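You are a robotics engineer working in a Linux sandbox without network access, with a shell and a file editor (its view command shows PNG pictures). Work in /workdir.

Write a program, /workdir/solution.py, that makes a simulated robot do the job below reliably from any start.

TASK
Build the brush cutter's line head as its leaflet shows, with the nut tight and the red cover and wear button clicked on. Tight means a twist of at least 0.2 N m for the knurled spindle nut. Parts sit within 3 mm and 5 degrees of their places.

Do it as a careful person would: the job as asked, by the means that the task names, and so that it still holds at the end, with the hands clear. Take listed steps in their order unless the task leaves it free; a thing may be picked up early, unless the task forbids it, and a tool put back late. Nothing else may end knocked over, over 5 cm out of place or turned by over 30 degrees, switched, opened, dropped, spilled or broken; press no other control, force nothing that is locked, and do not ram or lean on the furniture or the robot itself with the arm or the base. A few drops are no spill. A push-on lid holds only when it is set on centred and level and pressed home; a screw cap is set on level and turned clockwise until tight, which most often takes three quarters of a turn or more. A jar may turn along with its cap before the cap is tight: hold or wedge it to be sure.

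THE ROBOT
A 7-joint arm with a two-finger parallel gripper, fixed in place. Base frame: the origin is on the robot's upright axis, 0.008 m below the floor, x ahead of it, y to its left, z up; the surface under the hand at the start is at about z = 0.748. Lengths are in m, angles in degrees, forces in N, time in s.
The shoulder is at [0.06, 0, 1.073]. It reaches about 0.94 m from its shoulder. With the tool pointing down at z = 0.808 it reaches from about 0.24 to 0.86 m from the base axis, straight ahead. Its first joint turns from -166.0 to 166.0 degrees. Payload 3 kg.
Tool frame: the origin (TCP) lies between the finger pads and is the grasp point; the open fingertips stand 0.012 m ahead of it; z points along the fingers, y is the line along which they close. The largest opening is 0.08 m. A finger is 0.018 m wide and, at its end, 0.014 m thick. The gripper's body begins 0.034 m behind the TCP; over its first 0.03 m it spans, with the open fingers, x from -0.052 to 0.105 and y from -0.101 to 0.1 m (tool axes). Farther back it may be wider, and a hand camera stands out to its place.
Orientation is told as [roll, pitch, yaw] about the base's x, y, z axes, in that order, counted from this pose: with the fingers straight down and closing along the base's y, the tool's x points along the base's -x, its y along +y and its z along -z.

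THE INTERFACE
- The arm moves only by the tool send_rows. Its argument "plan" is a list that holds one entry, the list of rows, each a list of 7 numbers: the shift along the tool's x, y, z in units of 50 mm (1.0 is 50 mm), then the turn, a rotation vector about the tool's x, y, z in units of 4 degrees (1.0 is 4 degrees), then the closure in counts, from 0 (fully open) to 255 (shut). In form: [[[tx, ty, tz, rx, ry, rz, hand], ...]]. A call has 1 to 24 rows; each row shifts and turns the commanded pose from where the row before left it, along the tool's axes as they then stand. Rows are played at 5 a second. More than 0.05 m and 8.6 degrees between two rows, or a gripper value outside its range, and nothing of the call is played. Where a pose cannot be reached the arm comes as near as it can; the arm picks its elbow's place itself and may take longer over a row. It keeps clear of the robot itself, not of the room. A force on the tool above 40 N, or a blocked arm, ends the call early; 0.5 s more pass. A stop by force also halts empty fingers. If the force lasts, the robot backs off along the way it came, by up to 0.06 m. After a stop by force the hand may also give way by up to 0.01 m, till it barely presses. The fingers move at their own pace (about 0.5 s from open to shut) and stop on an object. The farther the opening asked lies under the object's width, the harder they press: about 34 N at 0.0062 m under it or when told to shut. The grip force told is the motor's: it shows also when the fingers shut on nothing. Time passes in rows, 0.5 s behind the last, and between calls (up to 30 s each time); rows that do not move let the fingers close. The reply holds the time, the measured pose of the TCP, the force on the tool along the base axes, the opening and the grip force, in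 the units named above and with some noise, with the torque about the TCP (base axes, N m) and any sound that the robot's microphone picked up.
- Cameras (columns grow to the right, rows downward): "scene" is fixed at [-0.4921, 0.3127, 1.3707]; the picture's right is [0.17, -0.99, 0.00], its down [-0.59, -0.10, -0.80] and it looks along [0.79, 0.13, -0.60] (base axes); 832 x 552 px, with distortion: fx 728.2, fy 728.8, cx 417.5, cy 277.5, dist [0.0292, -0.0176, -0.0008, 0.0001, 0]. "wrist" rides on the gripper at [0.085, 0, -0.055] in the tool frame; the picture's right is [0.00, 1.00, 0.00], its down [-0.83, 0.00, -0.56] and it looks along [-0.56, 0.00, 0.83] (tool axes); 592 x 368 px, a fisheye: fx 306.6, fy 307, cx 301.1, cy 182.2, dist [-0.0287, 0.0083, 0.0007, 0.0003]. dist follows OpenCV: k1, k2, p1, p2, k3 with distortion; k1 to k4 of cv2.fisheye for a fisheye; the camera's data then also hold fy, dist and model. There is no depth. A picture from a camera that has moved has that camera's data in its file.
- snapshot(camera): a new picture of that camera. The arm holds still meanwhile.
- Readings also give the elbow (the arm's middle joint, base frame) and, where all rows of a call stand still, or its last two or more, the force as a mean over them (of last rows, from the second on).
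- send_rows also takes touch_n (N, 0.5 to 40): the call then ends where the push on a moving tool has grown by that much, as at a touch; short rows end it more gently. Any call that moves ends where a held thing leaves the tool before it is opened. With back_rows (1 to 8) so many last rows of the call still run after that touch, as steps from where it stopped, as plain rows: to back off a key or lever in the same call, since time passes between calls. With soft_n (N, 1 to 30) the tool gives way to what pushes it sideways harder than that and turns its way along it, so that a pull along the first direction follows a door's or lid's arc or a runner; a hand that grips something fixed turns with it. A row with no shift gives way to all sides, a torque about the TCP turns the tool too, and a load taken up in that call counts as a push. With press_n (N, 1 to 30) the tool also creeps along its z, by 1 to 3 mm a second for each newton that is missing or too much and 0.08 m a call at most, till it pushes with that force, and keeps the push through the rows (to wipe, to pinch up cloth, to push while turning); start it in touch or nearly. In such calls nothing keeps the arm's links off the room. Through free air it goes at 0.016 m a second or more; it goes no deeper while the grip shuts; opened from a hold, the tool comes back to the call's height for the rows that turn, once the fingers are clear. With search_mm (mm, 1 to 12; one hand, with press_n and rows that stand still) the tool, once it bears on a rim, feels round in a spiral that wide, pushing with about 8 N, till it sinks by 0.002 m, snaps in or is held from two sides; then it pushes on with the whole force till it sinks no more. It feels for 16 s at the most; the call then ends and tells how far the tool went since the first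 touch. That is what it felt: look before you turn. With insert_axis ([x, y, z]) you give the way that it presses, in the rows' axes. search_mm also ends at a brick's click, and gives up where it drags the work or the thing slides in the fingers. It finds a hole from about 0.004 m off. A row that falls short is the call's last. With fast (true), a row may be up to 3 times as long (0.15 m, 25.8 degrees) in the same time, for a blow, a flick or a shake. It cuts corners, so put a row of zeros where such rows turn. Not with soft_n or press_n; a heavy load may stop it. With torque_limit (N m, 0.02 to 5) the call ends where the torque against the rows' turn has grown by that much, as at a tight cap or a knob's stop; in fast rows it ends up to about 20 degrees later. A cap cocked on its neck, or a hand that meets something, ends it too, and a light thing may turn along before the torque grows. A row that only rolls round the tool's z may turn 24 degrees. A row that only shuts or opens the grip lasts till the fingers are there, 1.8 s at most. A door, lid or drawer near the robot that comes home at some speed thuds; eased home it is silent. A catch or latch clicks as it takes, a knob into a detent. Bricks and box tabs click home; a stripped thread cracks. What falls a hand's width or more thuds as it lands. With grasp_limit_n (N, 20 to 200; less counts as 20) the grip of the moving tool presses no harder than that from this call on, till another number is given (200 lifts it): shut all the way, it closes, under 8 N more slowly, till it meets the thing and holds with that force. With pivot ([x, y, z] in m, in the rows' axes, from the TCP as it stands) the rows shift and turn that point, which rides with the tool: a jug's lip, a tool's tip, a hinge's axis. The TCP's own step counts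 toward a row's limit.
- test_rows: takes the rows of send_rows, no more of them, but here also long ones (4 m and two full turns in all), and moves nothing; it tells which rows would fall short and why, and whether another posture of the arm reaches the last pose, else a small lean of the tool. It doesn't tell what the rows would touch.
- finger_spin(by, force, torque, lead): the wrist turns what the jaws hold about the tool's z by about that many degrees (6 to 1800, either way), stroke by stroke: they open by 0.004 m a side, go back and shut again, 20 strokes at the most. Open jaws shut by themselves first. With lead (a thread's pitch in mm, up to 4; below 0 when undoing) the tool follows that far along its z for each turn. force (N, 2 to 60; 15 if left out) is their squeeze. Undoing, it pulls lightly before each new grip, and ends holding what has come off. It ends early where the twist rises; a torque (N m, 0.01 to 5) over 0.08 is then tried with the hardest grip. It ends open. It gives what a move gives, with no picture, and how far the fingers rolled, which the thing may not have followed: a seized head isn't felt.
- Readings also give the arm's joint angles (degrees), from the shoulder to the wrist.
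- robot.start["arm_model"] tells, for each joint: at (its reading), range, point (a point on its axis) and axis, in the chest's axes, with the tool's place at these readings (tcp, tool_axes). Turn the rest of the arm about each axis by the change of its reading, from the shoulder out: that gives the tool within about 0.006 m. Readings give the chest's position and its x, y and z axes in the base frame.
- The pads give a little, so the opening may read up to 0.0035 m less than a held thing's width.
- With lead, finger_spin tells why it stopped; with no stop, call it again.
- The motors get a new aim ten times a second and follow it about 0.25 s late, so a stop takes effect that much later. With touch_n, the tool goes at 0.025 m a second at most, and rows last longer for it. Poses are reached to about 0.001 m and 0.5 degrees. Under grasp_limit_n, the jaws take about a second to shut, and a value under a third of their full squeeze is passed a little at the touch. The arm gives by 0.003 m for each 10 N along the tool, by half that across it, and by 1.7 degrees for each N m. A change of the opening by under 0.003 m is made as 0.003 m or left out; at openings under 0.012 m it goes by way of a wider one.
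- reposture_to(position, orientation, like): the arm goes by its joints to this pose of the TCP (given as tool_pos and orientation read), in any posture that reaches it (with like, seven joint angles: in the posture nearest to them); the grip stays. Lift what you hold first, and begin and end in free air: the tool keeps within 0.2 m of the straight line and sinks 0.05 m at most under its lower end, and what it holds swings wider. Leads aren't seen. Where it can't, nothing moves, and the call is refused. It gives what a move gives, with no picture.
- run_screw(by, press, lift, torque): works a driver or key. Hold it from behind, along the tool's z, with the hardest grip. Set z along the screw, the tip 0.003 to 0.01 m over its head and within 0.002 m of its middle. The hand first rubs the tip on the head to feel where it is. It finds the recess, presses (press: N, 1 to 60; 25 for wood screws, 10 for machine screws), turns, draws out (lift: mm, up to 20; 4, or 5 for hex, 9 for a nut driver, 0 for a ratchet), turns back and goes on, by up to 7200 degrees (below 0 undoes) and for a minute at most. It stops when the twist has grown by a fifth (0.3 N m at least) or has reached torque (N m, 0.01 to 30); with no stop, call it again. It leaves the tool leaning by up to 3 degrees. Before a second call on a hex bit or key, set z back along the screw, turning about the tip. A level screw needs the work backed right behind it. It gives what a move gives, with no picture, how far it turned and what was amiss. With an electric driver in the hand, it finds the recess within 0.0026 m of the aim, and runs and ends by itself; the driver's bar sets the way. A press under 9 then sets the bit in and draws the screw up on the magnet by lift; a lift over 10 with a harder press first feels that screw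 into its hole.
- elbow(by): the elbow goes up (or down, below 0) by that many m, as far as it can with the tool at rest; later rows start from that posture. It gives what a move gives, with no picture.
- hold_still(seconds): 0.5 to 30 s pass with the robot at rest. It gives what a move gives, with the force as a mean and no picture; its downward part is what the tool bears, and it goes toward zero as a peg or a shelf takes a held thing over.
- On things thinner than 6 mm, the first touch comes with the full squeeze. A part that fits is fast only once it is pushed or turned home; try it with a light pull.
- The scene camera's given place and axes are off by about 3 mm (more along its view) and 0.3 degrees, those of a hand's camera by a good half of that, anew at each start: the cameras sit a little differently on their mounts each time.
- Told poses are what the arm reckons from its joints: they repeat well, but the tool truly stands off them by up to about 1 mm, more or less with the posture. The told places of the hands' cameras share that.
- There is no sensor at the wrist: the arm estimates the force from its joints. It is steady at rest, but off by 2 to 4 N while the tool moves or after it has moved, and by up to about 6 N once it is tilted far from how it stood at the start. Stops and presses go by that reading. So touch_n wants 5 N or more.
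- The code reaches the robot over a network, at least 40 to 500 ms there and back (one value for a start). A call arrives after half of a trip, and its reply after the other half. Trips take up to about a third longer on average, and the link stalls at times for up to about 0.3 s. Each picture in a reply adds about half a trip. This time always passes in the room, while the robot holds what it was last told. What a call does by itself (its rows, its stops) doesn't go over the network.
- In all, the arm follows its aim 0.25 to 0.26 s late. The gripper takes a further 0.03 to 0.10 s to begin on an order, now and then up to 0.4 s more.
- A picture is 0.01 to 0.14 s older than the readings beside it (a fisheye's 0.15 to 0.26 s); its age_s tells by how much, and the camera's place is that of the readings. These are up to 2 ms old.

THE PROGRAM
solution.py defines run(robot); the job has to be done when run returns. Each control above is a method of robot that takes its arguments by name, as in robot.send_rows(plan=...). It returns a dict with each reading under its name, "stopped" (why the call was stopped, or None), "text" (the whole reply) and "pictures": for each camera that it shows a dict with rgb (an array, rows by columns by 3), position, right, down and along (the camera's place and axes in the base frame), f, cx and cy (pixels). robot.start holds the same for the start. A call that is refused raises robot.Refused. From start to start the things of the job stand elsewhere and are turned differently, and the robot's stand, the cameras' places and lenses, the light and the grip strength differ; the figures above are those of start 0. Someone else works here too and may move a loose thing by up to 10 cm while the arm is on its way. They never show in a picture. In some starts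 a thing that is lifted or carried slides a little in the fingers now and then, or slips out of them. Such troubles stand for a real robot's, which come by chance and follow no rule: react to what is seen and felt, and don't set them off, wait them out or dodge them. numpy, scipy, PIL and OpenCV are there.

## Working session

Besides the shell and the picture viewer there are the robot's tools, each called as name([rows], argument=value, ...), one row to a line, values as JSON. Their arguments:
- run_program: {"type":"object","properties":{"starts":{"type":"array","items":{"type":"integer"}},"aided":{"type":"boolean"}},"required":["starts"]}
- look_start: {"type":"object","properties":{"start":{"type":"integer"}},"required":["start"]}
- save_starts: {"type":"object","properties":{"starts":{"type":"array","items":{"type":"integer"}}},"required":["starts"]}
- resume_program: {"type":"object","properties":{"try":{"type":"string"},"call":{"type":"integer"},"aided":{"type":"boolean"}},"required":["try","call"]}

Start 0 reads:
clock: 0.0
tool_pos: [0.0834, 0.5086, 1.1182]
orientation: [0.0, 0.0, 0.1]
force: [0.0, 0.0, 0.0]
ft_torque: [0.0, 0.0, 0.0]
finger_gap: 0.0801
gripper_force: 0.0
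joint angles: [66.7, -9.0, 19.6, 121.2, 3.2, 67.3, 84.8]
elbow: [0.045, 0.036, 1.3972]
chest position: [-0.0001, 0.0001, 1.0732]
chest axes: [[1.0, 0.0, 0.0], [0.0, 1.0, 0.0], [0.0, 0.0, 1.0]]
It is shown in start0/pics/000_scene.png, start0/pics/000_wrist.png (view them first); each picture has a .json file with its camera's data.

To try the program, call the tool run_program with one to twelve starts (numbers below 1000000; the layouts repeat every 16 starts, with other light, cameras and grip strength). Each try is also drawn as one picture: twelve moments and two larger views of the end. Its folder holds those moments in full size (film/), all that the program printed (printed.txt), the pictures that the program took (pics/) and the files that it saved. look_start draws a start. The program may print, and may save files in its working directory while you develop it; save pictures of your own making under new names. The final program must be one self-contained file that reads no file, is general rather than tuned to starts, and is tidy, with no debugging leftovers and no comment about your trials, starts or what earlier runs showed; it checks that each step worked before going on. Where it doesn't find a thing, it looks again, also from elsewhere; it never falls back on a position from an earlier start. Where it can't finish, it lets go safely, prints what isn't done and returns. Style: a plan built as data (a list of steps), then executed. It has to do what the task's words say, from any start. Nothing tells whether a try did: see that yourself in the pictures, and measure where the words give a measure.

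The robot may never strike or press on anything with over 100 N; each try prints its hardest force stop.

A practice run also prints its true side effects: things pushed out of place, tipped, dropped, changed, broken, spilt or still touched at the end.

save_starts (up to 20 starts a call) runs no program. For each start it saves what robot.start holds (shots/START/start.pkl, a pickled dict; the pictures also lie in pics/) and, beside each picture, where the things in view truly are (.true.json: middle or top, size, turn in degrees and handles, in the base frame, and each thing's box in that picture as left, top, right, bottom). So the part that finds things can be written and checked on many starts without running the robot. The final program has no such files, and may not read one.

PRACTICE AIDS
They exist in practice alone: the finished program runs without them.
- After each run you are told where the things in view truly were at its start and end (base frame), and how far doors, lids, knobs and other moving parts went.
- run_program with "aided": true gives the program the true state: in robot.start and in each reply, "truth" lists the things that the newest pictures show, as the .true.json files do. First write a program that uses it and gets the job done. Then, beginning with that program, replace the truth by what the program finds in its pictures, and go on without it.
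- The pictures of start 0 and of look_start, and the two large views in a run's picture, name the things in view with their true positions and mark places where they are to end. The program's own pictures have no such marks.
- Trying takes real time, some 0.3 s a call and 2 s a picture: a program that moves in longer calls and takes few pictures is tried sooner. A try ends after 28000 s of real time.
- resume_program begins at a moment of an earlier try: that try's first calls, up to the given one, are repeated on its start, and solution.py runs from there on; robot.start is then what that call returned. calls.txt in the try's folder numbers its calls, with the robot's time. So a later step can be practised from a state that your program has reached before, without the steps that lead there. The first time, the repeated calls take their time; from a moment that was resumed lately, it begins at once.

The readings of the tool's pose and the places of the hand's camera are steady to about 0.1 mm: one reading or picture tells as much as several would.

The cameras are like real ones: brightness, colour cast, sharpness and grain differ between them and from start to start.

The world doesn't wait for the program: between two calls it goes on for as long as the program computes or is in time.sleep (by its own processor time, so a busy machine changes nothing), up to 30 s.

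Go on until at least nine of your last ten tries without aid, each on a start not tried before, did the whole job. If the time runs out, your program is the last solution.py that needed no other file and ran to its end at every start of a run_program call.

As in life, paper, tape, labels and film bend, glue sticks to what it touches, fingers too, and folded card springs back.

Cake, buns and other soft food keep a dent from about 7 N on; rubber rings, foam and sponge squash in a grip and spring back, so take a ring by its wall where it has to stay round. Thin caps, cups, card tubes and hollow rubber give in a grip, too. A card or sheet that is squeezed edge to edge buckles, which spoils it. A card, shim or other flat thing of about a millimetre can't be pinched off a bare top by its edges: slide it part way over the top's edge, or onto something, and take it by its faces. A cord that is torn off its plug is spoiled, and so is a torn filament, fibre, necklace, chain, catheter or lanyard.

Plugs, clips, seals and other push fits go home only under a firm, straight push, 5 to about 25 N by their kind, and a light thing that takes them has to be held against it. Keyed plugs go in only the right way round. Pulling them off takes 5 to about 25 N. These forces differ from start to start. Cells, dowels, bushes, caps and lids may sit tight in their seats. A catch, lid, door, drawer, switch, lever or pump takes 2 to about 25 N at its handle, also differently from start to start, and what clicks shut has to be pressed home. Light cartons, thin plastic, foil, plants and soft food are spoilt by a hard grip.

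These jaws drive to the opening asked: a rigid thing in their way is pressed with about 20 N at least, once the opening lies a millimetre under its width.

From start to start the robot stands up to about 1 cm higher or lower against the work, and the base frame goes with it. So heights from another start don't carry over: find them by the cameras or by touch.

```bash
cd /workdir; ls -laR . | head -50; cat start0/pics/*.json; nproc; python3 -V
```

```text
.:
total 16
drwxr-xr-x  4 agent agent 4096 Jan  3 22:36 .
drwxr-xr-x 22 root  root  4096 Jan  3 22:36 ..
drwxr-xr-x  2 agent agent 4096 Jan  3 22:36 pics
drwxr-xr-x  3 agent agent 4096 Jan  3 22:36 start0

./pics:
total 8
drwxr-xr-x 2 agent agent 4096 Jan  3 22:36 .
drwxr-xr-x 4 agent agent 4096 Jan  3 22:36 ..

./start0:
total 12
drwxr-xr-x 3 agent agent 4096 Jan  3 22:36 .
drwxr-xr-x 4 agent agent 4096 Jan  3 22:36 ..
drwxr-xr-x 2 agent agent 4096 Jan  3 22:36 pics

./start0/pics:
total 1032
drwxr-xr-x 2 agent agent   4096 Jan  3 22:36 .
drwxr-xr-x 3 agent agent   4096 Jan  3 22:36 ..
-rw-r--r-- 1 agent agent    278 Jan  1  1970 000_scene.json
-rw-r--r-- 1 agent agent 701633 Jan  1  1970 000_scene.png
-rw-r--r-- 1 agent agent    273 Jan  1  1970 000_wrist.json
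-rw-r--r-- 1 agent agent 334461 Jan  1  1970 000_wrist.png
{"position": [-0.4921, 0.3127, 1.3707], "right": [0.1656, -0.9862, 0.0], "down": [-0.5949, -0.0999, -0.7975], "along": [0.7865, 0.1321, -0.6033], "f": 728.2, "cx": 417.5, "cy": 277.5, "fy": 728.8, "dist": [0.0292, -0.0176, -0.0008, 0.0001, 0], "model": "radial", "age_s": 0.046}{"position": [-0.0022, 0.5098, 1.1724], "right": [-0.0034, 1.0, -0.0002], "down": [0.8265, 0.0029, 0.5628], "along": [0.5628, 0.0017, -0.8265], "f": 306.6, "cx": 301.1, "cy": 182.2, "fy": 307.0, "dist": [-0.0287, 0.0083, 0.0007, 0.0003], "model": "fisheye", "age_s": 0.166}2
Python 3.13.15
```

View /workdir/start0/pics/000_scene.png

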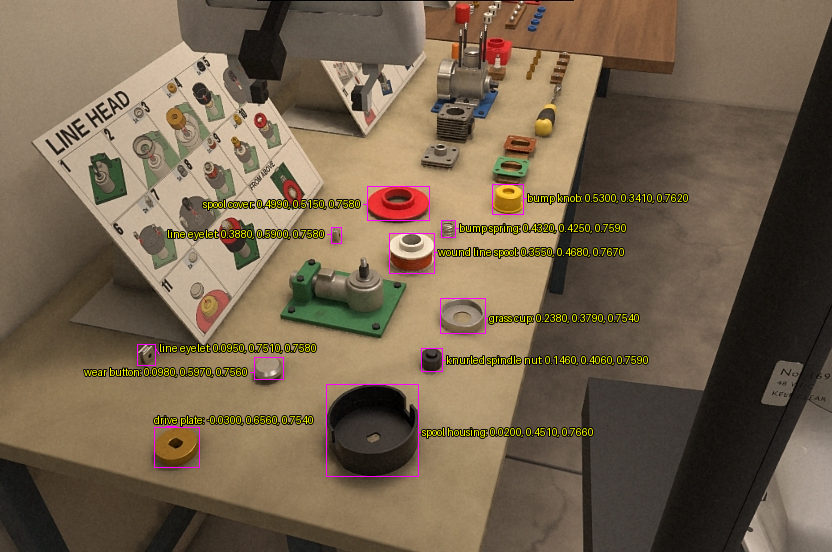

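View /workdir/start0/pics/000_wrist.png

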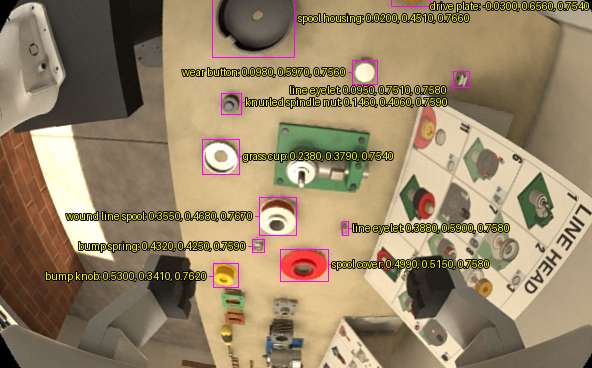

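save_starts(starts=[0,1,2,3,4,5,6,7,8,9,10,11,12,13,14,15])

```text
shots/0: start.pkl, pics/000_scene.true.json, pics/000_wrist.true.json
shots/1: start.pkl, pics/000_scene.true.json, pics/000_wrist.true.json
shots/2: start.pkl, pics/000_scene.true.json, pics/000_wrist.true.json
shots/3: start.pkl, pics/000_scene.true.json, pics/000_wrist.true.json
shots/4: start.pkl, pics/000_scene.true.json, pics/000_wrist.true.json
shots/5: start.pkl, pics/000_scene.true.json, pics/000_wrist.true.json
shots/6: start.pkl, pics/000_scene.true.json, pics/000_wrist.true.json
shots/7: start.pkl, pics/000_scene.true.json, pics/000_wrist.true.json
shots/8: start.pkl, pics/000_scene.true.json, pics/000_wrist.true.json
shots/9: start.pkl, pics/000_scene.true.json, pics/000_wrist.true.json
shots/10: start.pkl, pics/000_scene.true.json, pics/000_wrist.true.json
shots/11: start.pkl, pics/000_scene.true.json, pics/000_wrist.true.json
shots/12: start.pkl, pics/000_scene.true.json, pics/000_wrist.true.json
shots/13: start.pkl, pics/000_scene.true.json, pics/000_wrist.true.json
shots/14: start.pkl, pics/000_scene.true.json, pics/000_wrist.true.json
shots/15: start.pkl, pics/000_scene.true.json, pics/000_wrist.true.json
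```

```bash
cd /workdir; ls -R shots/0; cat shots/0/pics/000_scene.true.json; echo; python3 -c "
import pickle
d=pickle.load(open('shots/0/start.pkl','rb'))
for k,v in d.items():
    if k=='pictures':
        for c,p in v.items():
            print(c,{kk:(vv if kk!='rgb' else vv.shape) for kk,vv in p.items()})
    else: print(k,v)
"; pip list 2>/dev/null
```

```text
shots/0:
pics
start.pkl

shots/0/pics:
000_scene.json
000_scene.png
000_scene.true.json
000_wrist.json
000_wrist.png
000_wrist.true.json
{"time_s": 0.0, "things": [{"name": "grass cup", "centre": [0.238, 0.379, 0.754], "size": [0.058, 0.058, 0.012], "yaw": 17.0, "tilt": 0, "foot_top_z": [0.748, 0.76], "box": [440, 298, 485, 333]}, {"name": "drive plate", "centre": [-0.03, 0.656, 0.754], "size": [0.044, 0.044, 0.012], "yaw": 68.0, "tilt": 0, "foot_top_z": [0.748, 0.76], "box": [154, 427, 199, 467]}, {"name": "spool housing", "centre": [0.02, 0.451, 0.766], "size": [0.092, 0.098, 0.036], "yaw": 132.0, "tilt": 0, "foot_top_z": [0.748, 0.784], "box": [326, 384, 418, 476]}, {"name": "line eyelet", "centre": [0.388, 0.59, 0.758], "size": [0.01, 0.017, 0.019], "yaw": 94.0, "tilt": 0, "foot_top_z": [0.748, 0.767], "box": [331, 227, 341, 243]}, {"name": "line eyelet", "centre": [0.095, 0.751, 0.758], "size": [0.01, 0.017, 0.019], "yaw": -101.0, "tilt": 0, "foot_top_z": [0.748, 0.767], "box": [137, 344, 155, 365]}, {"name": "bump spring", "centre": [0.432, 0.425, 0.759], "size": [0.023, 0.023, 0.021], "yaw": -51.0, "tilt": 0, "foot_top_z": [0.748, 0.769], "box": [441, 220, 455, 237]}, {"name": "wound line spool", "centre": [0.355, 0.468, 0.767], "size": [0.064, 0.064, 0.038], "yaw": -177.0, "tilt": 0, "foot_top_z": [0.748, 0.786], "box": [389, 233, 434, 273]}, {"name": "bump knob", "centre": [0.53, 0.341, 0.762], "size":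 [0.05, 0.05, 0.028], "yaw": 105.0, "tilt": 0, "foot_top_z": [0.748, 0.776], "box": [492, 184, 523, 214]}, {"name": "knurled spindle nut", "centre": [0.146, 0.406, 0.759], "size": [0.026, 0.026, 0.022], "yaw": -153.0, "tilt": 0, "foot_top_z": [0.748, 0.77], "box": [421, 348, 442, 371]}, {"name": "spool cover", "centre": [0.499, 0.515, 0.758], "size": [0.1, 0.1, 0.02], "yaw": -31.0, "tilt": 0, "foot_top_z": [0.748, 0.768], "box": [367, 186, 429, 220]}, {"name": "wear button", "centre": [0.098, 0.597, 0.756], "size": [0.034, 0.034, 0.015], "yaw": -59.0, "tilt": 0, "foot_top_z": [0.748, 0.763], "box": [254, 357, 283, 379]}]}
stopped None
text clock: 0.0
tool_pos: [0.0834, 0.5086, 1.1182]
orientation: [0.0, 0.0, 0.1]
force: [0.0, 0.0, 0.0]
ft_torque: [0.0, 0.0, 0.0]
finger_gap: 0.0801
gripper_force: 0.0
joint angles: [66.7, -9.0, 19.6, 121.2, 3.2, 67.3, 84.8]
elbow: [0.045, 0.036, 1.3972]
chest position: [-0.0001, 0.0001, 1.0732]
chest axes: [[1.0, 0.0, 0.0], [0.0, 1.0, 0.0], [0.0, 0.0, 1.0]]
clock 0.0
tool_pos [0.0834, 0.5086, 1.1182]
orientation [0.0, 0.0, 0.1]
force [0.0, 0.0, 0.0]
ft_torque [0.0, 0.0, 0.0]
finger_gap 0.0801
gripper_force 0.0
joint angles [66.7, -9.0, 19.6, 121.2, 3.2, 67.3, 84.8]
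elbow [0.045, 0.036, 1.3972]
chest position [-0.0001, 0.0001, 1.0732]
chest axes [[1.0, 0.0, 0.0], [0.0, 1.0, 0.0], [0.0, 0.0, 1.0]]
scene {'position': array([-0.4921,  0.3127,  1.3707]), 'right': array([ 0.1656, -0.9862,  0.    ]), 'down': array([-0.5949, -0.0999, -0.7975]), 'along': array([ 0.7865,  0.1321, -0.6033]), 'f': 728.2, 'cx': 417.5, 'cy': 277.5, 'fy': 728.8, 'dist': array([ 0.0292, -0.0176, -0.0008,  0.0001,  0.    ]), 'model': 'radial', 'age_s': 0.046, 'rgb': (552, 832, 3)}
wrist {'position': array([-0.0022,  0.5098,  1.1724]), 'right': array([-3.4e-03,  1.0e+00, -2.0e-04]), 'down': array([0.8265, 0.0029, 0.5628]), 'along': array([ 0.5628,  0.0017, -0.8265]), 'f': 306.6, 'cx': 301.1, 'cy': 182.2, 'fy': 307.0, 'dist': array([-0.0287,  0.0083,  0.0007,  0.0003]), 'model': 'fisheye', 'age_s': 0.166, 'rgb': (368, 592, 3)}
arm_model {'at': [66.67, -9.0, 19.64, 121.19, 3.24, 67.33, 84.75], 'range': [[-164.0, 164.0], [-99.0, 99.0], [-164.0, 164.0], [6.0, 174.0], [-164.0, 164.0], [-33.0, 179.0], [-209.0, 119.0]], 'point': [[0.06, 0.0, 0.0], [0.06, 0.0, 0.0], [0.0404, -0.0454, 0.3121], [0.0454, 0.0361, 0.3243], [0.0755, 0.421, 0.2522], [0.0755, 0.421, 0.2522], [0.0835, 0.5086, 0.1452]], 'axis': [[0.0, 0.0, 1.0], [-0.9182, 0.3961, 0.0], [-0.0619, -0.1436, 0.9877], [-0.9963, 0.0682, -0.0525], [0.0832, 0.9189, -0.3856], [-0.9959, 0.0901, -0.0004], [0.0003, -0.0003, -1.0]], 'slides': [False, False, False, False, False, False, False], 'tcp': [0.0835, 0.5086, 0.0452], 'tool_axes': [[-1.0, -0.0014, -0.0003], [-0.0014, 1.0, -0.0003], [0.0003, -0.0003, -1.0]]}
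```

```bash
cd /workdir; python3 -c "
import cv2,numpy as np,scipy
print(cv2.__version__,np.__version__,scipy.__version__)
for g in range(4):
    ims=[cv2.imread(f'shots/{g*4+i}/pics/000_scene.png') for i in range(4)]
    cv2.imwrite(f'pics/m{g}.png',np.vstack([np.hstack(ims[:2]),np.hstack(ims[2:])]))
ims=[cv2.imread(f'shots/{i}/pics/000_wrist.png') for i in range(16)]
cv2.imwrite('pics/w.png',np.vstack([np.hstack(ims[i*4:i*4+4]) for i in range(4)]))
import pickle,json
for s in range(16):
    d=pickle.load(open(f'shots/{s}/start.pkl','rb'))
    print(s,d['tool_pos'],d['orientation'],d['pictures']['scene']['position'],d['pictures']['scene']['along'],d['joint angles'])
    t=json.load(open(f'shots/{s}/pics/000_scene.true.json'))['things']
    print('   ',len(t),t[0]['foot_top_z'][0],' '.join('%s(%.2f,%.2f)'%(x['name'].split()[-1],*x['centre'][:2]) for x in t))
"; python3 -c "import torch"; python3 -c "import sklearn"; python3 -c "import mujoco"; which gcc cc g++; free -g
```

```text
4.12.0 2.3.5 1.16.1
0 [0.0834, 0.5086, 1.1182] [0.0, 0.0, 0.1] [-0.4921  0.3127  1.3707] [ 0.7865  0.1321 -0.6033] [66.7, -9.0, 19.6, 121.2, 3.2, 67.3, 84.8]
    11 0.748 cup(0.24,0.38) plate(-0.03,0.66) housing(0.02,0.45) eyelet(0.39,0.59) eyelet(0.10,0.75) spring(0.43,0.42) spool(0.35,0.47) knob(0.53,0.34) nut(0.15,0.41) cover(0.50,0.52) button(0.10,0.60)
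1 [0.3908, 0.2886, 1.1036] [0.4, 0.1, -0.4] [-0.3292  0.3622  1.4086] [ 0.8008 -0.1564 -0.5781] [41.0, -20.3, -0.1, 135.4, 0.4, 64.8, 41.2]
    12 0.743 cup(0.36,0.21) plate(0.31,0.53) housing(0.45,0.44) eyelet(0.38,0.51) eyelet(0.47,0.19) spring(0.55,0.02) spool(0.60,0.13) knob(0.69,0.03) nut(0.25,0.30) cover(0.78,0.14) button(0.55,0.41) leaflet(0.68,0.49)
2 [-0.127, 0.5086, 1.0409] [0.0, 0.0, 0.0] [ 0.8516 -0.124   1.4366] [-0.5516  0.629  -0.5478] [108.8, 0.8, 1.4, 122.2, -0.1, 57.0, 110.3]
    11 0.737 cup(0.35,0.38) plate(0.12,0.70) housing(0.05,0.50) eyelet(0.17,0.62) eyelet(0.16,0.49) spring(0.47,0.53) spool(0.35,0.49) knob(0.23,0.49) nut(0.26,0.41) cover(0.62,0.58) button(0.51,0.47)
3 [0.4493, 0.0134, 1.0804] [0.0, 0.0, 0.0] [-0.1329  0.4351  1.5662] [ 0.6295 -0.1094 -0.7693] [1.7, -28.3, 0.2, 145.6, 0.1, 62.7, 1.9]
    12 0.736 cup(0.45,0.40) plate(0.39,0.23) housing(0.28,0.40) eyelet(0.64,0.41) eyelet(0.48,0.71) spring(0.65,0.33) spool(0.48,0.26) knob(0.57,0.10) nut(0.41,0.58) cover(0.77,0.16) button(0.66,0.26) gasket(0.75,-0.01)
4 [0.3726, 0.316, 1.064] [0.0, 0.0, 0.1] [-0.1402  0.589   1.4185] [ 0.7039 -0.344  -0.6214] [45.2, -17.2, 0.1, 138.4, 0.0, 58.9, 45.2]
    11 0.744 cup(0.49,0.17) plate(0.28,0.36) housing(0.41,0.45) eyelet(0.53,0.47) eyelet(0.47,0.55) spring(0.43,0.29) spool(0.61,0.16) knob(0.74,0.28) nut(0.44,0.60) cover(0.83,0.17) button(0.51,0.27)
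5 [0.3698, 0.3137, 1.0328] [0.0, 0.0, 0.0] [ 0.5202 -0.3572  1.6334] [-0.0687  0.5805 -0.8113] [44.9, -15.6, 0.5, 141.8, 0.2, 53.8, 45.3]
    12 0.744 cup(0.34,0.34) plate(0.50,0.57) housing(0.43,0.40) eyelet(0.68,0.12) eyelet(0.52,0.20) spring(0.63,-0.03) spool(0.60,0.15) knob(0.44,0.15) nut(0.46,0.29) cover(0.72,0.02) button(0.66,0.20) leaflet(0.75,0.45)
6 [0.3916, 0.0106, 1.0581] [0.0, 0.0, -0.1] [0.0334 0.6734 1.4109] [ 0.5519 -0.5121 -0.6582] [6.3, -39.0, -4.2, 156.6, -3.0, 62.4, 4.4]
    11 0.731 cup(0.46,0.18) plate(0.42,0.33) housing(0.48,0.44) eyelet(0.75,0.31) eyelet(0.31,0.40) spring(0.52,0.14) spool(0.75,0.17) knob(0.57,0.09) nut(0.57,0.38) cover(0.78,0.02) button(0.50,0.26)
7 [0.3309, 0.297, 1.1055] [0.0, 0.1, -0.1] [ 0.5253 -0.351   1.541 ] [-0.0853  0.7177 -0.6912] [69.8, -28.9, -19.7, 140.6, -10.1, 67.2, 56.4]
    11 0.731 cup(0.24,0.44) plate(0.41,0.35) housing(0.39,0.54) eyelet(0.29,0.49) eyelet(0.57,0.27) spring(0.45,0.43) spool(0.69,0.17) knob(0.65,0.29) nut(0.48,0.60) cover(0.79,0.23) button(0.70,0.37)
8 [0.264, 0.4198, 1.0186] [0.0, 0.0, 0.0] [0.8855 0.1314 1.4177] [-0.6762  0.352  -0.6472] [63.5, -10.0, 0.5, 138.3, 0.1, 51.7, 64.0]
    12 0.732 cup(0.10,0.55) plate(0.01,0.37) housing(0.12,0.43) eyelet(0.34,0.66) eyelet(0.02,0.63) spring(0.41,0.60) spool(0.51,0.35) knob(0.20,0.58) nut(0.48,0.57) cover(0.35,0.39) button(0.47,0.45) leaflet(0.36,0.80)
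9 [-0.1188, 0.4702, 1.0727] [0.0, 0.0, 0.0] [ 1.079  -0.159   1.6332] [-0.6339  0.5113 -0.5803] [81.4, -8.6, 28.5, 127.0, 4.7, 60.7, 107.2]
    11 0.734 cup(0.39,0.40) plate(0.09,0.62) housing(0.09,0.48) eyelet(-0.01,0.41) eyelet(0.12,0.77) spring(0.20,0.46) spool(0.43,0.53) knob(0.27,0.47) nut(0.19,0.53) cover(0.57,0.57) button(0.49,0.41)
10 [0.4082, -0.2622, 1.0446] [0.0, -0.1, 0.0] [-0.4345 -0.9875  1.3781] [ 0.6172  0.5227 -0.5881] [10.5, -24.8, -45.1, 140.9, -20.3, 58.8, -21.0]
    11 0.732 cup(0.26,-0.44) plate(0.27,-0.33) housing(0.43,-0.41) eyelet(0.47,-0.32) eyelet(0.28,-0.20) spring(0.36,-0.55) spool(0.07,-0.50) knob(0.07,-0.65) nut(0.21,-0.36) cover(0.03,-0.78) button(0.16,-0.62)
11 [0.456, 0.2854, 1.0213] [0.0, 0.0, 0.1] [-0.3173  0.3129  1.5881] [ 0.6246  0.1497 -0.7664] [35.3, -6.7, 0.5, 134.1, 0.1, 52.6, 35.6]
    14 0.745 cup(0.13,0.64) plate(-0.01,0.72) housing(0.09,0.48) eyelet(0.24,0.46) eyelet(0.04,0.77) spring(0.37,0.50) spool(0.45,0.63) knob(0.41,0.39) nut(0.08,0.38) cover(0.53,0.50) button(0.33,0.41) gasket(0.67,0.41) gasket(0.76,0.41) head(0.68,0.54)
12 [0.4825, -0.0973, 1.0696] [0.0, 0.0, 0.1] [-0.0758  0.5641  1.4147] [ 0.6985 -0.3139 -0.6431] [-11.8, -19.5, -1.1, 139.7, -0.5, 59.8, -12.7]
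    11 0.736 cup(0.64,0.19) plate(0.62,0.46) housing(0.43,0.49) eyelet(0.40,0.36) eyelet(0.29,0.38) spring(0.56,0.09) spool(0.49,0.36) knob(0.47,0.23) nut(0.59,0.60) cover(0.76,0.11) button(0.69,-0.01)
13 [-0.1228, 0.5045, 1.0324] [0.0, 0.0, 0.1] [ 0.9579 -0.196   1.5968] [-0.6015  0.5508 -0.5787] [108.4, 0.5, 1.5, 123.9, 0.0, 55.6, 109.8]
    11 0.743 cup(0.07,0.47) plate(-0.05,0.43) housing(0.26,0.44) eyelet(-0.07,0.66) eyelet(-0.01,0.51) spring(0.53,0.54) spool(0.48,0.45) knob(0.07,0.63) nut(0.37,0.51) cover(0.40,0.66) button(0.11,0.54)
14 [0.4537, -0.1121, 1.0457] [0.0, 0.0, 0.1] [-0.0346  0.4237  1.3848] [ 0.7351 -0.2943 -0.6107] [-13.0, -22.4, -2.8, 146.0, -1.3, 56.4, -14.9]
    11 0.735 cup(0.65,0.21) plate(0.60,0.50) housing(0.49,0.41) eyelet(0.42,0.36) eyelet(0.80,0.23) spring(0.51,0.25) spool(0.75,0.17) knob(0.64,0.08) nut(0.63,0.42) cover(0.87,0.07) button(0.87,0.32)
15 [0.4203, 0.1114, 1.0645] [0.0, 0.0, 0.0] [ 0.8069 -0.2721  1.5817] [-0.2092  0.5853 -0.7833] [16.9, -29.9, 0.3, 149.3, 0.2, 60.6, 17.0]
    11 0.739 cup(0.56,0.30) plate(0.49,0.28) housing(0.51,0.47) eyelet(0.61,0.17) eyelet(0.56,0.60) spring(0.80,0.15) spool(0.76,0.25) knob(0.46,0.36) nut(0.33,0.43) cover(0.74,0.06) button(0.59,0.40)
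               total        used        free      shared  buff/cache   available
Mem:               3           0           3           0           0           3
Swap:              0           0           0Traceback (most recent call last):
  File "<string>", line 1, in <module>
    import torch
ModuleNotFoundError: No module named 'torch'
Traceback (most recent call last):
  File "<string>", line 1, in <module>
    import sklearn
ModuleNotFoundError: No module named 'sklearn'
which: no gcc in (/usr/local/sbin:/usr/local/bin:/usr/sbin:/usr/bin:/sbin:/bin)
which: no cc in (/usr/local/sbin:/usr/local/bin:/usr/sbin:/usr/bin:/sbin:/bin)
which: no g++ in (/usr/local/sbin:/usr/local/bin:/usr/sbin:/usr/bin:/sbin:/bin)
```

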